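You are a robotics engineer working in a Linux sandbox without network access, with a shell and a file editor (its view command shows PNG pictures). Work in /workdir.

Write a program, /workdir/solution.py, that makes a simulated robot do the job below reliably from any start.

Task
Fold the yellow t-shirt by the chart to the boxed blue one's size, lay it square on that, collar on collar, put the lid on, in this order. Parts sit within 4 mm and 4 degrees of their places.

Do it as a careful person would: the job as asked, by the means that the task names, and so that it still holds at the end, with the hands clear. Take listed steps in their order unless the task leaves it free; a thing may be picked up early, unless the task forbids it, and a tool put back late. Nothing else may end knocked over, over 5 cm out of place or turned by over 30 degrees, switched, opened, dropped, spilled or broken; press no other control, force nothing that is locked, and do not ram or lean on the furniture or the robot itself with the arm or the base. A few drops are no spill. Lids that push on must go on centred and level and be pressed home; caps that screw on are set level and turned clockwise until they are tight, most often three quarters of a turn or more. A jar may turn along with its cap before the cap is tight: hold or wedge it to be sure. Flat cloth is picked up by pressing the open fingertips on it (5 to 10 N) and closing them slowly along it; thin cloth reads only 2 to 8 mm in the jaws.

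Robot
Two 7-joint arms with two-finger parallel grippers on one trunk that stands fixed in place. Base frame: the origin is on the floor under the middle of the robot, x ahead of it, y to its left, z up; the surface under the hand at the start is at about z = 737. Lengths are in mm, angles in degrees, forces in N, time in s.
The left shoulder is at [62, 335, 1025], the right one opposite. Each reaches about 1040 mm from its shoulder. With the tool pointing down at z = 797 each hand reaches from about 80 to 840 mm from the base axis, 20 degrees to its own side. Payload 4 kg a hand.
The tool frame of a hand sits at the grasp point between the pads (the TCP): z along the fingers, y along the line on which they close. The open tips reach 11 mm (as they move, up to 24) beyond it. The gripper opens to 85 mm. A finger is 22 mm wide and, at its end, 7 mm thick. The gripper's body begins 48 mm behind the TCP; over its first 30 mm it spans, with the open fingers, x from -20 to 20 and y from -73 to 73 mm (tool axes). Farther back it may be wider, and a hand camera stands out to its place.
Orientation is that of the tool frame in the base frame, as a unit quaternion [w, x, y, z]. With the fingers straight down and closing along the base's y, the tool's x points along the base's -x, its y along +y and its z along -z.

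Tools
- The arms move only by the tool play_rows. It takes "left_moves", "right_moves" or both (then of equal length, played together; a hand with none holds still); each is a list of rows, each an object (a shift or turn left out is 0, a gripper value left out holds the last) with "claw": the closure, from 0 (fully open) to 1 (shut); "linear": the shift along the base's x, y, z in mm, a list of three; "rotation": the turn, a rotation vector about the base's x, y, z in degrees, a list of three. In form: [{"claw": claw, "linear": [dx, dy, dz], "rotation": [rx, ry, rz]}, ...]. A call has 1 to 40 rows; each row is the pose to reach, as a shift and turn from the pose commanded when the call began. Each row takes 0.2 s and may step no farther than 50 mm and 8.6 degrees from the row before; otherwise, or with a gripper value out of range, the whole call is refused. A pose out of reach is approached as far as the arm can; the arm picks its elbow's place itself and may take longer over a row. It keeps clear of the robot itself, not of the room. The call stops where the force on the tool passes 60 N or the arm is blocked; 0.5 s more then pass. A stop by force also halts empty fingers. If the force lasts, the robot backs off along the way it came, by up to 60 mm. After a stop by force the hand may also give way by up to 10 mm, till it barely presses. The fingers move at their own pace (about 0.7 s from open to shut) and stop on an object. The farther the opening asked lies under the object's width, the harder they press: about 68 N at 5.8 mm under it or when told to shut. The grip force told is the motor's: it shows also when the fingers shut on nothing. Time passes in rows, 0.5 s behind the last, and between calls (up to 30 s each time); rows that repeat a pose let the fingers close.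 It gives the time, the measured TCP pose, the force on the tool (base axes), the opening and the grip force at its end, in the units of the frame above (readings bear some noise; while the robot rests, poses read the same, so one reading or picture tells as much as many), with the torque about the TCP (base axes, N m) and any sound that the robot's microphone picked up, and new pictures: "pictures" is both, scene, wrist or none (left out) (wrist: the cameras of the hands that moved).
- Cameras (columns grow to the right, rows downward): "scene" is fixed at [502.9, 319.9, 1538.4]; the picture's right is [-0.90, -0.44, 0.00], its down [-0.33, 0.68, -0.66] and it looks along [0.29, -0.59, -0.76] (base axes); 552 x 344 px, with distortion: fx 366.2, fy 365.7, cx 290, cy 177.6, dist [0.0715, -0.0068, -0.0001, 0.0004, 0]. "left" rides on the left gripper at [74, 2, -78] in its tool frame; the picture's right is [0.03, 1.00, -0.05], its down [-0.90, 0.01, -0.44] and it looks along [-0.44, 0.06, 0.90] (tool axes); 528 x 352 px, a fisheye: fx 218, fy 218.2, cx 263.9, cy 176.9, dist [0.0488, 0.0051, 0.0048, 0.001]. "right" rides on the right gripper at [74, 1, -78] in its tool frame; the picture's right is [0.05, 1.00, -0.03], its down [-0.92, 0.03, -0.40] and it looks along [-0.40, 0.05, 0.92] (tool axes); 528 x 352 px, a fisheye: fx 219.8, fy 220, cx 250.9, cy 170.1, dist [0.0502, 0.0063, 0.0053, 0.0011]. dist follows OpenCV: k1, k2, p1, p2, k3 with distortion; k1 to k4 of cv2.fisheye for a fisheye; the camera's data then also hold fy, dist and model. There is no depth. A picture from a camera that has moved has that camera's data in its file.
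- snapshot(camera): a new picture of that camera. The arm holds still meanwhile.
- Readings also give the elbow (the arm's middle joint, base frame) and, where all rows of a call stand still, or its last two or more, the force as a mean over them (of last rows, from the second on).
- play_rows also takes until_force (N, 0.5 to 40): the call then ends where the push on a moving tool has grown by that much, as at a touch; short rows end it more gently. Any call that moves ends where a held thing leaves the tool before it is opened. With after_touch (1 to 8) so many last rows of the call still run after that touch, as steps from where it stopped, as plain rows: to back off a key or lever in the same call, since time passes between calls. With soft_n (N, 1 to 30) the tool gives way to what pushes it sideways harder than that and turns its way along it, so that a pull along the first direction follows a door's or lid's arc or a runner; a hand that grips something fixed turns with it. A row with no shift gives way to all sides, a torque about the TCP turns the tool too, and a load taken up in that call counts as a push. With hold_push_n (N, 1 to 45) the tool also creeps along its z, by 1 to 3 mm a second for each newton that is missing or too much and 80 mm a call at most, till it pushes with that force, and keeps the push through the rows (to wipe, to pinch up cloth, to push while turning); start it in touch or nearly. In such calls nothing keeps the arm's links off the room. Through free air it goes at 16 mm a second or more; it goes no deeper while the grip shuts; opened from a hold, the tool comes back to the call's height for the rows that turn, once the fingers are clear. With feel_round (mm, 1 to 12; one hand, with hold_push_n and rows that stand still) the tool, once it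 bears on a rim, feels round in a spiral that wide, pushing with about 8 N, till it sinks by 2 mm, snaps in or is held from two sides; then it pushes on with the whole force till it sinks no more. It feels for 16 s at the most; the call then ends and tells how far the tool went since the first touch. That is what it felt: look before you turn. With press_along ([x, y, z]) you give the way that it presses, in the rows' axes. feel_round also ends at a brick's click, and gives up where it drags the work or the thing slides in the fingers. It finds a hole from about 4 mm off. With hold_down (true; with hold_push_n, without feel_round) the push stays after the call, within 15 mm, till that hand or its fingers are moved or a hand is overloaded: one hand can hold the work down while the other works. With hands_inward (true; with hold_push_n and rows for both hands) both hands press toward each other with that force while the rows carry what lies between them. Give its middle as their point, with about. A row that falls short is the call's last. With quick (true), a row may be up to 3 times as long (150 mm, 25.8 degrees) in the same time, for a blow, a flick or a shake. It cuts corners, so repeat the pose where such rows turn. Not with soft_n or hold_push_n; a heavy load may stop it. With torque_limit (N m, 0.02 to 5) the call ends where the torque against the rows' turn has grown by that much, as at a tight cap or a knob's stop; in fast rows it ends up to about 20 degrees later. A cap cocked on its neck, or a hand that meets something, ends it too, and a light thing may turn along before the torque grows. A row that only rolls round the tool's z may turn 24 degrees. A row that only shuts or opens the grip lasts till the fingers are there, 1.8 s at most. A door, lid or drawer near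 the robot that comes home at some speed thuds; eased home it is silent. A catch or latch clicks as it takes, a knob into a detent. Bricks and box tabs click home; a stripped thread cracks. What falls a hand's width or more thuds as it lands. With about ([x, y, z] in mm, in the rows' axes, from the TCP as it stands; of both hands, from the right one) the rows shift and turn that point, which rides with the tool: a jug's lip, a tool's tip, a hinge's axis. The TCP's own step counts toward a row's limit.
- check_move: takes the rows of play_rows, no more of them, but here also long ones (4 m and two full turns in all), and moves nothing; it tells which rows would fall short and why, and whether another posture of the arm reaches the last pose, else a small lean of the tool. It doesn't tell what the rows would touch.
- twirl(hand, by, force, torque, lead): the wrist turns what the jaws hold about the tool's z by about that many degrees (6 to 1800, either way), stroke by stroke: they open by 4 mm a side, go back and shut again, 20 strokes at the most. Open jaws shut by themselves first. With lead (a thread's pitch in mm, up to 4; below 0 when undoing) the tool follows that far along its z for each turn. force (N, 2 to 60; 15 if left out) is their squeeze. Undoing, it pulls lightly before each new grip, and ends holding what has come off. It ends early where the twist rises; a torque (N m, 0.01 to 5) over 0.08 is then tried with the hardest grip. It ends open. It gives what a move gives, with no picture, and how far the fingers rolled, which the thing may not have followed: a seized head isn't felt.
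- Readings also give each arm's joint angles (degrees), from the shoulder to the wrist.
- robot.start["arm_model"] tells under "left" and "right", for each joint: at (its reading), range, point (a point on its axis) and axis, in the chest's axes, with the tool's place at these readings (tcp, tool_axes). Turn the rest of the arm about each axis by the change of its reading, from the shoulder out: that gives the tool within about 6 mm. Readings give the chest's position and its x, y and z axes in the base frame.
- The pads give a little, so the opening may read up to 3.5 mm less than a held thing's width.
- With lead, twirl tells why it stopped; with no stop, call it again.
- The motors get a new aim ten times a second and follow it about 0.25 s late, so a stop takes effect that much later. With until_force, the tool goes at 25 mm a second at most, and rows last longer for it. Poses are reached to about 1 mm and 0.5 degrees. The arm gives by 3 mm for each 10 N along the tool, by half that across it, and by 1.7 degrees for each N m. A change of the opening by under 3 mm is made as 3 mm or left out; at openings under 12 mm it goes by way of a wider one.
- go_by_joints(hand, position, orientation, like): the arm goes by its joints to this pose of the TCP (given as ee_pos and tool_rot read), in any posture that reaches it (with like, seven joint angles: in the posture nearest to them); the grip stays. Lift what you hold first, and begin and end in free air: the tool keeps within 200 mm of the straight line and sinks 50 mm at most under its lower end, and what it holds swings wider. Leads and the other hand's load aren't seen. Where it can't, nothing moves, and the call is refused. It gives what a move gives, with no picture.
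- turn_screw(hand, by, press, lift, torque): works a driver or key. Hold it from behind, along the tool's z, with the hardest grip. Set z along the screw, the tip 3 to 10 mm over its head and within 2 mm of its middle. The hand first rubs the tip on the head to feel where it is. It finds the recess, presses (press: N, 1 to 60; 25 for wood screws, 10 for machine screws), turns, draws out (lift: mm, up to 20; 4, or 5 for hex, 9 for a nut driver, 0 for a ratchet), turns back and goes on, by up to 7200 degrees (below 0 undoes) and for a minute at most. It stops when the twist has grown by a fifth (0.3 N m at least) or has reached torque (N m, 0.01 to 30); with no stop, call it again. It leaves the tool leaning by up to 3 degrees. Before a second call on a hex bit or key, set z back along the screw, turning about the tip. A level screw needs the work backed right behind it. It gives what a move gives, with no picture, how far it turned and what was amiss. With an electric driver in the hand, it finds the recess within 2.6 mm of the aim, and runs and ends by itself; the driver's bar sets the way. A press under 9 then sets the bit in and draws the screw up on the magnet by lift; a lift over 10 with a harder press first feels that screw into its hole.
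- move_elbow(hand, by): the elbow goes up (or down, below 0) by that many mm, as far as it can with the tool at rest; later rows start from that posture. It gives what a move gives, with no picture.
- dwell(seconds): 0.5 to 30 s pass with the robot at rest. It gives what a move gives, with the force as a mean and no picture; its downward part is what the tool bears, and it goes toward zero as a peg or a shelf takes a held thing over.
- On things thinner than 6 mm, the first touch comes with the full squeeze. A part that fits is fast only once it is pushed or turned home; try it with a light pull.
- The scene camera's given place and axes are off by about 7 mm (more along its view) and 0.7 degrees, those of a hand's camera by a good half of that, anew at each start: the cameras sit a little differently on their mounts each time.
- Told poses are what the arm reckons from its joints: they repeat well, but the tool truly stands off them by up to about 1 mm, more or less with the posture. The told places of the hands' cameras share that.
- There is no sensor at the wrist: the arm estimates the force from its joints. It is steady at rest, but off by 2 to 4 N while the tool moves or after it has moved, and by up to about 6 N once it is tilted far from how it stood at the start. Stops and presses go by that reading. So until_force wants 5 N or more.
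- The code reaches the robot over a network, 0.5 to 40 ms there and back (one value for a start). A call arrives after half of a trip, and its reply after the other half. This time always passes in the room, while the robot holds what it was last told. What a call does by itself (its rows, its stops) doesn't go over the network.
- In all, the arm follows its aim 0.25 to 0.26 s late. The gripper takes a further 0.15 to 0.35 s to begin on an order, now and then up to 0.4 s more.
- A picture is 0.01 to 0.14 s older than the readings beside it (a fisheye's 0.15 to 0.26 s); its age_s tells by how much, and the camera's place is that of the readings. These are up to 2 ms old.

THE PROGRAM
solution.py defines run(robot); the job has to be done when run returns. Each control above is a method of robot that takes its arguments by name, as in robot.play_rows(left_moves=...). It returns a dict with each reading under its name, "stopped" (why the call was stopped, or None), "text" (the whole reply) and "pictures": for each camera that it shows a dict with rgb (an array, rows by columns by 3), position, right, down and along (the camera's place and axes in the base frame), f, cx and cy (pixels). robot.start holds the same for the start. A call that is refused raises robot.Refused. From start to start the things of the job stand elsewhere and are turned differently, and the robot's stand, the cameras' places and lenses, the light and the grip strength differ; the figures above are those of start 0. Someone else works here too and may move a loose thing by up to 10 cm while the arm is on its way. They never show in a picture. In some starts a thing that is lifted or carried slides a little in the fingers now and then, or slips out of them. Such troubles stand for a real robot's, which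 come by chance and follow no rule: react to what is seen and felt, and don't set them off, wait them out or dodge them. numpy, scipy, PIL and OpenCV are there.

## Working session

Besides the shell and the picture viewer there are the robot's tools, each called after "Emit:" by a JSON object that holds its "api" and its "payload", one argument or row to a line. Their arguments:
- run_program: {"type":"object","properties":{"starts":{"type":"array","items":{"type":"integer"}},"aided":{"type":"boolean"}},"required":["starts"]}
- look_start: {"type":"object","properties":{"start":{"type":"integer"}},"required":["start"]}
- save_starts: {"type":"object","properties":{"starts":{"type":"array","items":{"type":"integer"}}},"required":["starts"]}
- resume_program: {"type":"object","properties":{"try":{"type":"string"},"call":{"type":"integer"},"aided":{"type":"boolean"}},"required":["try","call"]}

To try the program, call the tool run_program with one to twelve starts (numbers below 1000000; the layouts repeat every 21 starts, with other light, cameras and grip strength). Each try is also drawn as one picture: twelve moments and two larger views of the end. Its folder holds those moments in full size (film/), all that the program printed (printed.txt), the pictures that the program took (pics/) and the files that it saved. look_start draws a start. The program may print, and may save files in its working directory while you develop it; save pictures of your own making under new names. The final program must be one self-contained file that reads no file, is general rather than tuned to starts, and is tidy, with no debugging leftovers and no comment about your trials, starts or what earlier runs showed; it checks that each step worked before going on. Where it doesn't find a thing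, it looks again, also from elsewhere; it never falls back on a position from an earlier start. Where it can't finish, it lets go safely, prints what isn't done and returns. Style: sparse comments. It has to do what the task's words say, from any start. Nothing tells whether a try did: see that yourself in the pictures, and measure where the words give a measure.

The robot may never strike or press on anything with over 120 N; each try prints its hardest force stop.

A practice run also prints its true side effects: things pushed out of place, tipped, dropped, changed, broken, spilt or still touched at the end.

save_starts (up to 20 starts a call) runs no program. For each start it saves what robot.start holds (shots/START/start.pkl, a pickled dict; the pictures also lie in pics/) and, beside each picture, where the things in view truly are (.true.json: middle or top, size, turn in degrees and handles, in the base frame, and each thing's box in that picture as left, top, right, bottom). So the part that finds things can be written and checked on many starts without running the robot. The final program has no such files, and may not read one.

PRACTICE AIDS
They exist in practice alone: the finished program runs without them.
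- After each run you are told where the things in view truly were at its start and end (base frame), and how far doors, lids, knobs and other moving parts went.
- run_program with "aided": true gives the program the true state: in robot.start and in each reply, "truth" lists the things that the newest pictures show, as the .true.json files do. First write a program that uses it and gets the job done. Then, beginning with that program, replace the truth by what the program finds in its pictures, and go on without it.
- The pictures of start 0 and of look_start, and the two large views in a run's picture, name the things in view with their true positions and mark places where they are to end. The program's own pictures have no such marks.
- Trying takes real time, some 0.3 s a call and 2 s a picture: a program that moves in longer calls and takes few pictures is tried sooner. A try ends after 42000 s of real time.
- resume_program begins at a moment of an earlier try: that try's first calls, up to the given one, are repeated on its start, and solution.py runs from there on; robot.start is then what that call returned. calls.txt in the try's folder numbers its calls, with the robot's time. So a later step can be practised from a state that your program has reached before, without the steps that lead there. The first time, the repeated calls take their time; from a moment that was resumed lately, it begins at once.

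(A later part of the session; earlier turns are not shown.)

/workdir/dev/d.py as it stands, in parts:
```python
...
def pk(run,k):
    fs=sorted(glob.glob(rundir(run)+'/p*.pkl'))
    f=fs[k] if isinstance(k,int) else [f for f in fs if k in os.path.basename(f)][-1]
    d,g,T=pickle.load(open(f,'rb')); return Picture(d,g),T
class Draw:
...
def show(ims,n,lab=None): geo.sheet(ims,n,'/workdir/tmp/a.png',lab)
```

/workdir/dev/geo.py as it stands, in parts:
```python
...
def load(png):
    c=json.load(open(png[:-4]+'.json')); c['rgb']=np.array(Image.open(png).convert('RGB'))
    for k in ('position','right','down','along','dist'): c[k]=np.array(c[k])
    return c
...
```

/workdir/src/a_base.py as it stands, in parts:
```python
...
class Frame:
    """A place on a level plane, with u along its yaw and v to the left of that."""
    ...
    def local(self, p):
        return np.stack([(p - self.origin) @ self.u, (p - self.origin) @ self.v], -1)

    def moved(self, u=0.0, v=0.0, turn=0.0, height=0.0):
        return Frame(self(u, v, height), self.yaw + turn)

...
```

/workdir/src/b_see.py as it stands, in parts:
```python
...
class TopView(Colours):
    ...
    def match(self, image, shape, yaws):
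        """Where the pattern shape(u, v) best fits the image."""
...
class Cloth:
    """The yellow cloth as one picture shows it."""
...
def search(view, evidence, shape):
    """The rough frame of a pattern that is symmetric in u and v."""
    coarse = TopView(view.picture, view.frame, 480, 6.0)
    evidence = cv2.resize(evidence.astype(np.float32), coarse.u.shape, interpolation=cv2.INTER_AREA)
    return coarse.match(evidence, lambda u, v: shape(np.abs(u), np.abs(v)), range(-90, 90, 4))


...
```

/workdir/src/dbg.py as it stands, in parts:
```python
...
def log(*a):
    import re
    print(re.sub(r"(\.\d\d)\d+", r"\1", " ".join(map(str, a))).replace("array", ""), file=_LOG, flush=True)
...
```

```bash
cd /workdir && cat dev/d.py dev/after.py dev/pics.py; ls dev src
```

```text
import sys,glob,pickle,json,re,os
sys.path[:0]=['/workdir/dev','/workdir/src']
import geo
from core import *
def rundir(name): return sorted(glob.glob(f'/workdir/runs/{name}'))[-1]
def pk(run,k):
    fs=sorted(glob.glob(rundir(run)+'/p*.pkl'))
    f=fs[k] if isinstance(k,int) else [f for f in fs if k in os.path.basename(f)][-1]
    d,g,T=pickle.load(open(f,'rb')); return Picture(d,g),T
class Draw:
    def __init__(s,pic,frame,radius,res,gain=1.0):
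        s.v=TopView(pic,frame,radius,res); s.im=np.ascontiguousarray((s.v.rgb[::-1,::-1]*gain).clip(0,255).astype(np.uint8)); s.n=(len(s.im)-1)/2
    def px(s,P):
        l=s.v.frame.local(np.asarray(P,float))/s.v.res
        return np.round(s.n-l[...,::-1]).astype(np.int32)
    def poly(s,P,c=(255,0,0),closed=True): cv2.polylines(s.im,[s.px(P)],closed,c,1,cv2.LINE_AA)
    def dot(s,P,c=(255,0,0),r=4):
        for p in np.atleast_2d(s.px(P)): cv2.circle(s.im,tuple(map(int,p)),r,c,1 if r>1 else -1,cv2.LINE_AA)
    def arrow(s,a,b,c=(0,0,255)): cv2.arrowedLine(s.im,tuple(map(int,s.px(a))),tuple(map(int,s.px(b))),c,1,cv2.LINE_AA,tipLength=0.08)
def show(ims,n,lab=None): geo.sheet(ims,n,'/workdir/tmp/a.png',lab)
import sys; sys.path.insert(0,'/workdir/dev')
from d import *
# after.py RUNPREFIX REGEX count radius : first single look after each match
ims=[];lab=[]
for run in sorted(glob.glob(f'/workdir/runs/{sys.argv[1]}')):
    L=open(run+'/log.txt').read().splitlines(); want=False; looked=False; n=0
    for l in L:
        if re.search(sys.argv[2],l): want=True; looked=False
        if want and 'look:' in l: looked=True
        m=re.match(r'#(\d+) === (fit_shirt|fit_rectangle)',l)
        if want and looked and m and n<int(sys.argv[3]):
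            pic,T=pk(os.path.basename(run),f'p{int(m.group(1)):03d}_'); want=False; n+=1
            v=[float(x) for x in re.findall(r'-?\d+\.\d*',l)[:4]]; f=Frame(v[:3],v[3]); c=Cloth(pic,f.moved(180 if 'shirt' in m.group(2) else 0))
            r=float(sys.argv[4]); ims.append(Draw(pic,Frame(c.points.mean(0),v[3]),r,r/160,1.1).im); lab.append(run.split('start')[-1]+' #'+m.group(1))
show(ims,int(sys.argv[5]) if len(sys.argv)>5 else 6,lab)
import sys,glob
sys.path.insert(0,'/workdir/dev')
from geo import *
run=sorted(glob.glob(f'/workdir/runs/{sys.argv[1]}*'))[-1]
fs=sorted(glob.glob(run+'/pics/*.png'))
if len(sys.argv)>2: 
    import re
    fs=[f for f in fs if re.search(sys.argv[2],os.path.basename(f))]
sheet([np.array(Image.open(f).convert('RGB')) for f in fs],3,'/workdir/tmp/a.png',[os.path.basename(f) for f in fs])
dev:
after.py
col.py
d.py
e1.py
e2.py
e3.py
e4.py
e5.py
e6.py
e7.py
e8.py
e9.py
geo.py
lib0.py
pics.py
t_see.py
top.py

src:
a_base.py
b_see.py
c_job.py
core.py
dbg.py
ed.py
mk.sh
t1.py
t2.py
t3.py
```

```bash
cd /workdir && cat > dev/after.py <<'EOF'
import sys; sys.path.insert(0,'/workdir/dev')
from d import *
# after.py RUNGLOB REGEX count radius [cols]: first fitted look after each match
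ims=[];lab=[]
for run in sorted(glob.glob(f'/workdir/runs/{sys.argv[1]}')):
    L=open(run+'/log.txt').read().splitlines(); want=False; n=0
    for l in L:
        if re.search(sys.argv[2],l): want=True
        m=re.match(r'#(\d+) === (fit_shirt|fit_rectangle)',l)
        if want and m and n<int(sys.argv[3]):
            pic,T=pk(os.path.basename(run),f'p{int(m.group(1)):03d}_'); want=False; n+=1
            v=[float(x) for x in re.findall(r'-?\d+\.\d*',l)[:4]]; f=Frame(v[:3],v[3]); c=Cloth(pic,f.moved(180 if 'shirt' in m.group(2) else 0))
            r=float(sys.argv[4]); ims.append(Draw(pic,Frame(c.points.mean(0),v[3]),r,r/160,1.1).im); lab.append(run.split('start')[-1]+' #'+m.group(1))
show(ims,int(sys.argv[5]) if len(sys.argv)>5 else 6,lab)
EOF
python3 dev/after.py '018_*' 'release:|slide:|lay_in:' 5 220 5
```

```text
(no output)
```

View /workdir/tmp/a.png

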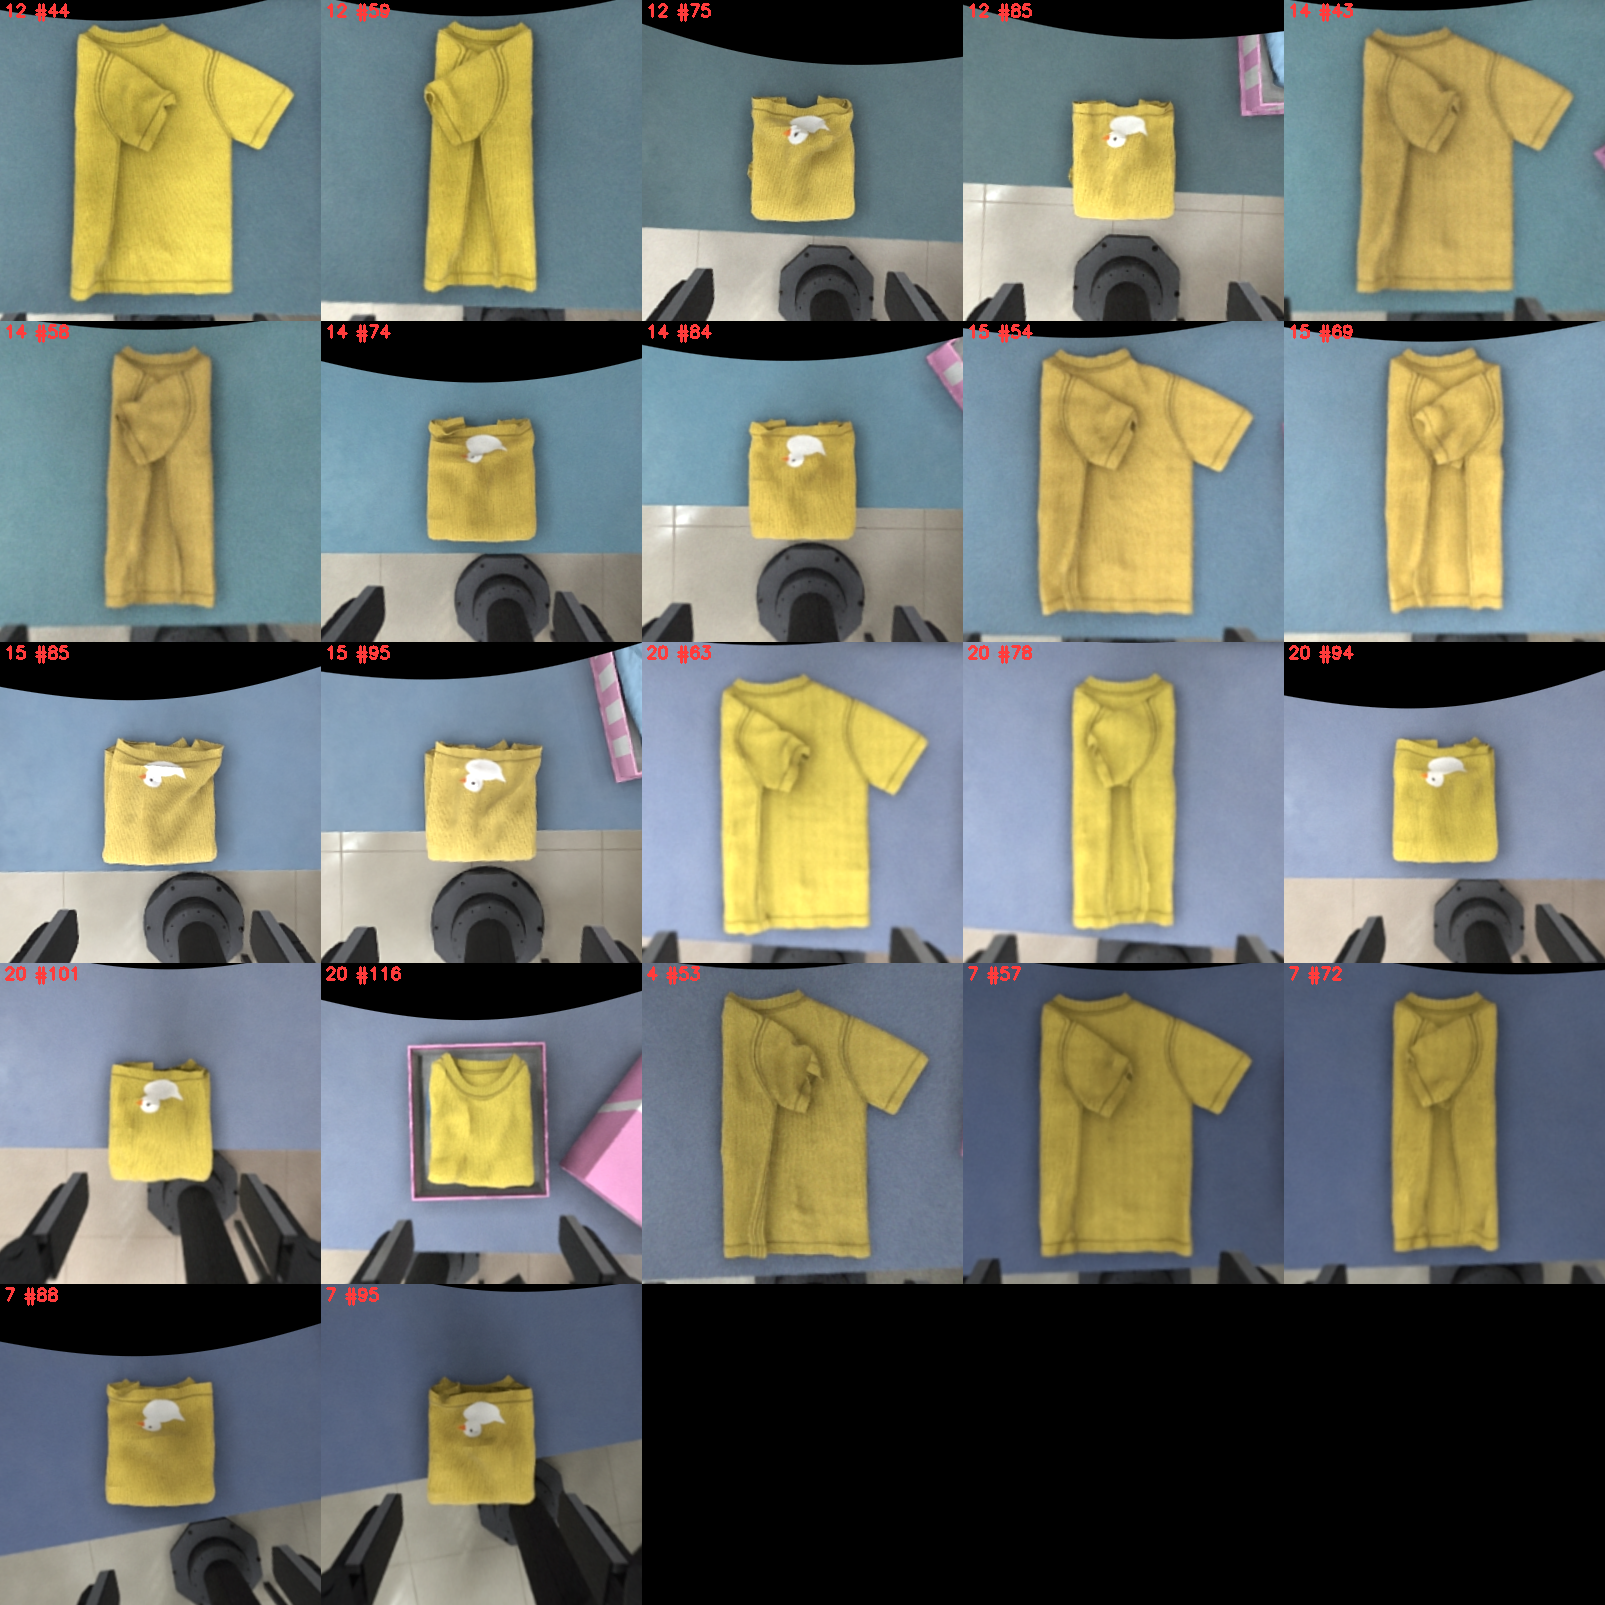

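```bash
cd /workdir && cat > dev/v1.py <<'EOF'
from d import *
ims=[]
for k in ('p028','p109','p116'):
    try: pic,T=pk('018_start20',k)
    except Exception as e: print(k,e); continue
    ims.append(Draw(pic,Frame([457.8,-556,788.3],-30.7),130,0.5,1.1).im)
print(json.dumps(T)[:2500])
show(ims,3)
EOF
python3 dev/v1.py; ls runs/018_start20 runs/018_start20/film
```

```text
{"yellow": {"name": "yellow baby t-shirt", "centre": [449.0, -552.0, 787.0], "corners": [[560.0, -543.0, 794.0], [434.0, -459.0, 790.0], [349.0, -571.0, 799.0], [494.0, -654.0, 791.0]], "top_z": 813.0, "own_corners": [[536.0, -574.0, 782.0], [500.0, -628.0, 783.0], [488.0, -511.0, 790.0], [435.0, -598.0, 784.0]], "lies_open": 0.25, "neck": [527.0, -603.0, 781.0]}, "white": {"name": "white bow lid", "centre": [276.0, -769.0, 799.0], "size": [202.0, 227.0, 103.0], "yaw": -159.0, "tilt": 0, "foot_top_z": [748.0, 850.0]}, "folded": {"name": "folded blue baby t-shirt", "centre": [456.0, -555.0, 764.0], "corners": [[562.0, -550.0, 770.0], [409.0, -462.0, 768.0], [353.0, -556.0, 768.0], [505.0, -646.0, 769.0]], "top_z": 774.0}, "baby": {"name": "baby gift box", "centre": [458.0, -555.0, 768.0], "size": [204.0, 229.0, 40.0], "yaw": -121.0, "tilt": 0, "foot_top_z": [748.0, 788.0]}}
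runs/018_start20:
calls.txt
film
film.png
log.txt
p000_left.pkl
p000_right.pkl
p000_scene.pkl
p004_right.pkl
p010_right.pkl
p013_right.pkl
p016_right.pkl
p019_right.pkl
p022_right.pkl
p025_right.pkl
p028_right.pkl
p031_right.pkl
p034_right.pkl
p035_left.pkl
p041_right.pkl
p044_left.pkl
p045_right.pkl
p051_right.pkl
p054_right.pkl
p055_left.pkl
p063_right.pkl
p066_right.pkl
p069_right.pkl
p070_left.pkl
p078_right.pkl
p081_right.pkl
p084_left.pkl
p085_right.pkl
p094_right.pkl
p101_right.pkl
p109_right.pkl
p116_right.pkl
p119_right.pkl
p122_right.pkl
p125_right.pkl
p130_right.pkl
p135_right.pkl
p142_right.pkl
pics
printed.txt
solution.py
state000.pk
state016.pk
state028.pk
state031.pk
state041.pk
state063.pk
state078.pk
state090.pk
state094.pk
state116.pk

runs/018_start20/film:
00_0s.png
01_19s.png
02_38s.png
03_53s.png
04_71s.png
05_89s.png
06_106s.png
07_128s.png
08_156s.png
09_174s.png
10_210s.png
11_236s.png
```

View /workdir/tmp/a.png

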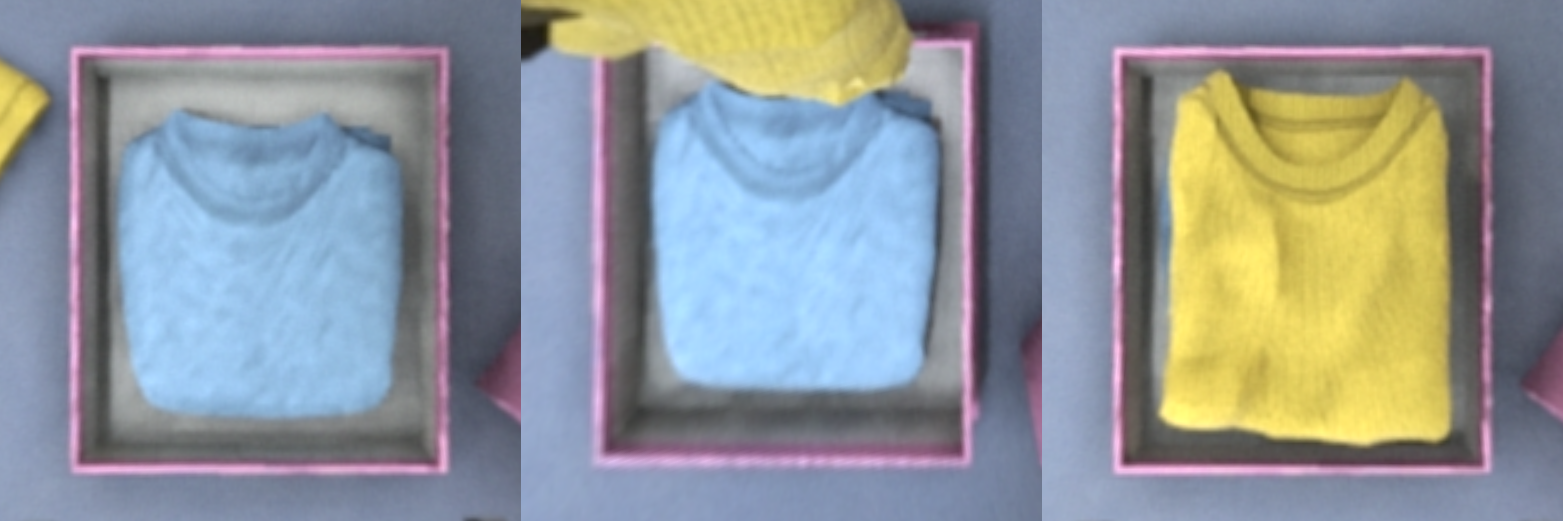

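View /workdir/runs/018_start14/film.png

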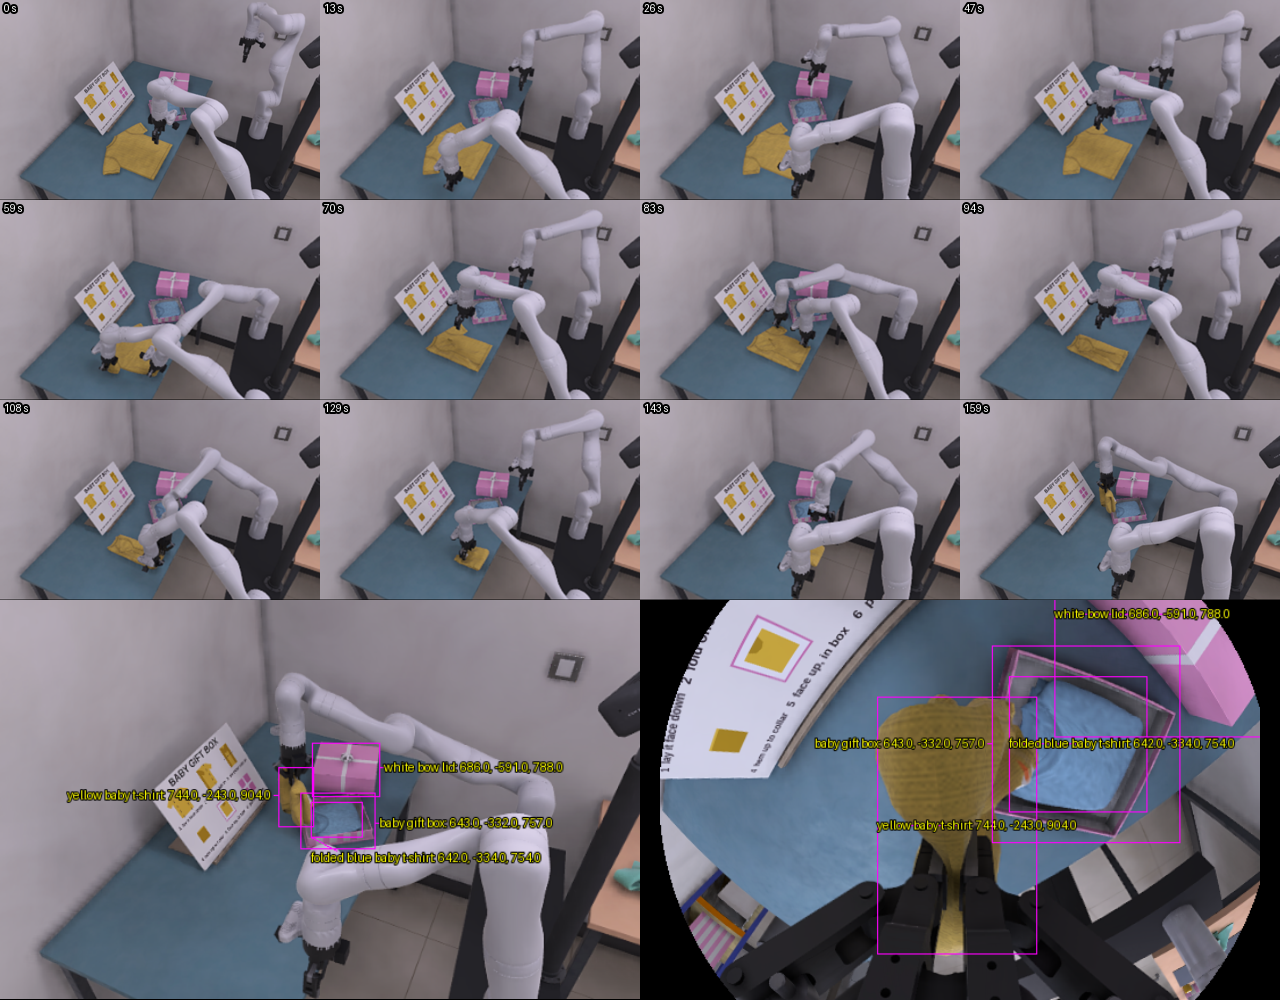

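```bash
cd /workdir && cat > dev/acc.py <<'EOF'
from d import *
np.set_printoptions(precision=1,suppress=True,linewidth=200)
for run in sorted(sum((glob.glob('/workdir/runs/'+g) for g in sys.argv[1:]),[])):
    if not os.path.exists(run+'/log.txt'): continue
    L=open(run+'/log.txt').read().splitlines()
    cal=[l for l in L if l.startswith('calib')]
    for l,nx in zip(L,L[1:]):
        m=re.match(r'#(\d+) === fit_shirt',l)
        if m and nx.startswith('gaps'):
            g=[float(x) for x in re.findall(r'\d+\.\d*',nx)]
            if max(g)>11: continue
            f=glob.glob(run+f'/p{int(m.group(1)):03d}_*')[0]
            T=pickle.load(open(f,'rb'))[2]
            if 'yellow' not in T: continue
            T=T['yellow']
            v=[float(x) for x in re.findall(r'-?\d+\.\d*',l)[:5]]; F=Frame(v[:3],v[3])
            o=F.local(np.array(T['own_corners'])); 
            print(os.path.basename(run),os.path.basename(f),len(g),'neck',F.local(np.array(T['neck'])),'hem',o[0],o[1],'sl',o[2],o[3],v[4],cal[-1][:22] if cal else '')
EOF
python3 dev/acc.py '017_*' '018_*'
```

```text
018_start12 p031_left.pkl 6 neck [348.   -2.3] hem [   5.  -137.1] [  5.9 132. ] sl [275.3 207.1] [ 274.8 -212. ] 1.02 calib [  -1.8   -1.6  
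018_start12 p047_left.pkl 3 neck [347.4  -0.3] hem [   5.7 -136.3] [ 7.7 32.7] sl [263.3 -56.8] [ 276.  -209.6] 1.02 calib [  -1.8   -1.6  
018_start14 p031_left.pkl 6 neck [343.    0.7] hem [   1.  -137.2] [ -0.6 132.6] sl [269.1 209.5] [ 271.7 -209.7] 0.99 calib [  -0.5   -2.1  
018_start14 p046_left.pkl 3 neck [341.7   3.4] hem [   1.  -137.1] [ 5.2 27. ] sl [257.6 -54.5] [ 272.6 -207.8] 0.98 calib [  -0.5   -2.1  
018_start15 p041_left.pkl 6 neck [343.    5.1] hem [   5.8 -127.4] [  0.9 138.4] sl [272.1 210.1] [ 279.4 -189.2] 0.99 calib [   2.1   -1.2  
018_start15 p057_left.pkl 3 neck [341.3   5.1] hem [   3.8 -125.5] [10.9 28.4] sl [267.1 -47. ] [ 275.  -199.4] 0.99 calib [   2.1   -1.2  
018_start20 p051_right.pkl 6 neck [335.8   0.7] hem [  -1.8 -132.5] [ -7.7 133.6] sl [249. 196.] [ 259.7 -205.5] 0.95 calib [   1.    -4.8  
018_start20 p066_right.pkl 3 neck [333.2   2.1] hem [  -2.4 -133.4] [-3.2 15.2] sl [243.7 -46.9] [ 262.6 -207.2] 0.95 calib [   1.    -4.8  
018_start4 p041_left.pkl 6 neck [347.3  10.6] hem [  10.7 -129.3] [  6.3 136.7] sl [273.7 219.2] [ 277.5 -199. ] 0.99 calib [   2.3   -0.5  
018_start7 p044_right.pkl 6 neck [342.2  -0.7] hem [   3.2 -133.2] [ -1.8 130.8] sl [267.6 207.8] [ 267.  -208.8] 0.97 calib [   1.    -1.3  
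018_start7 p060_right.pkl 3 neck [341.2   1. ] hem [   2.1 -133.3] [ 6.4 22. ] sl [254.9 -48.2] [ 272.1 -209.3] 0.97 calib [   1.    -1.3  
```

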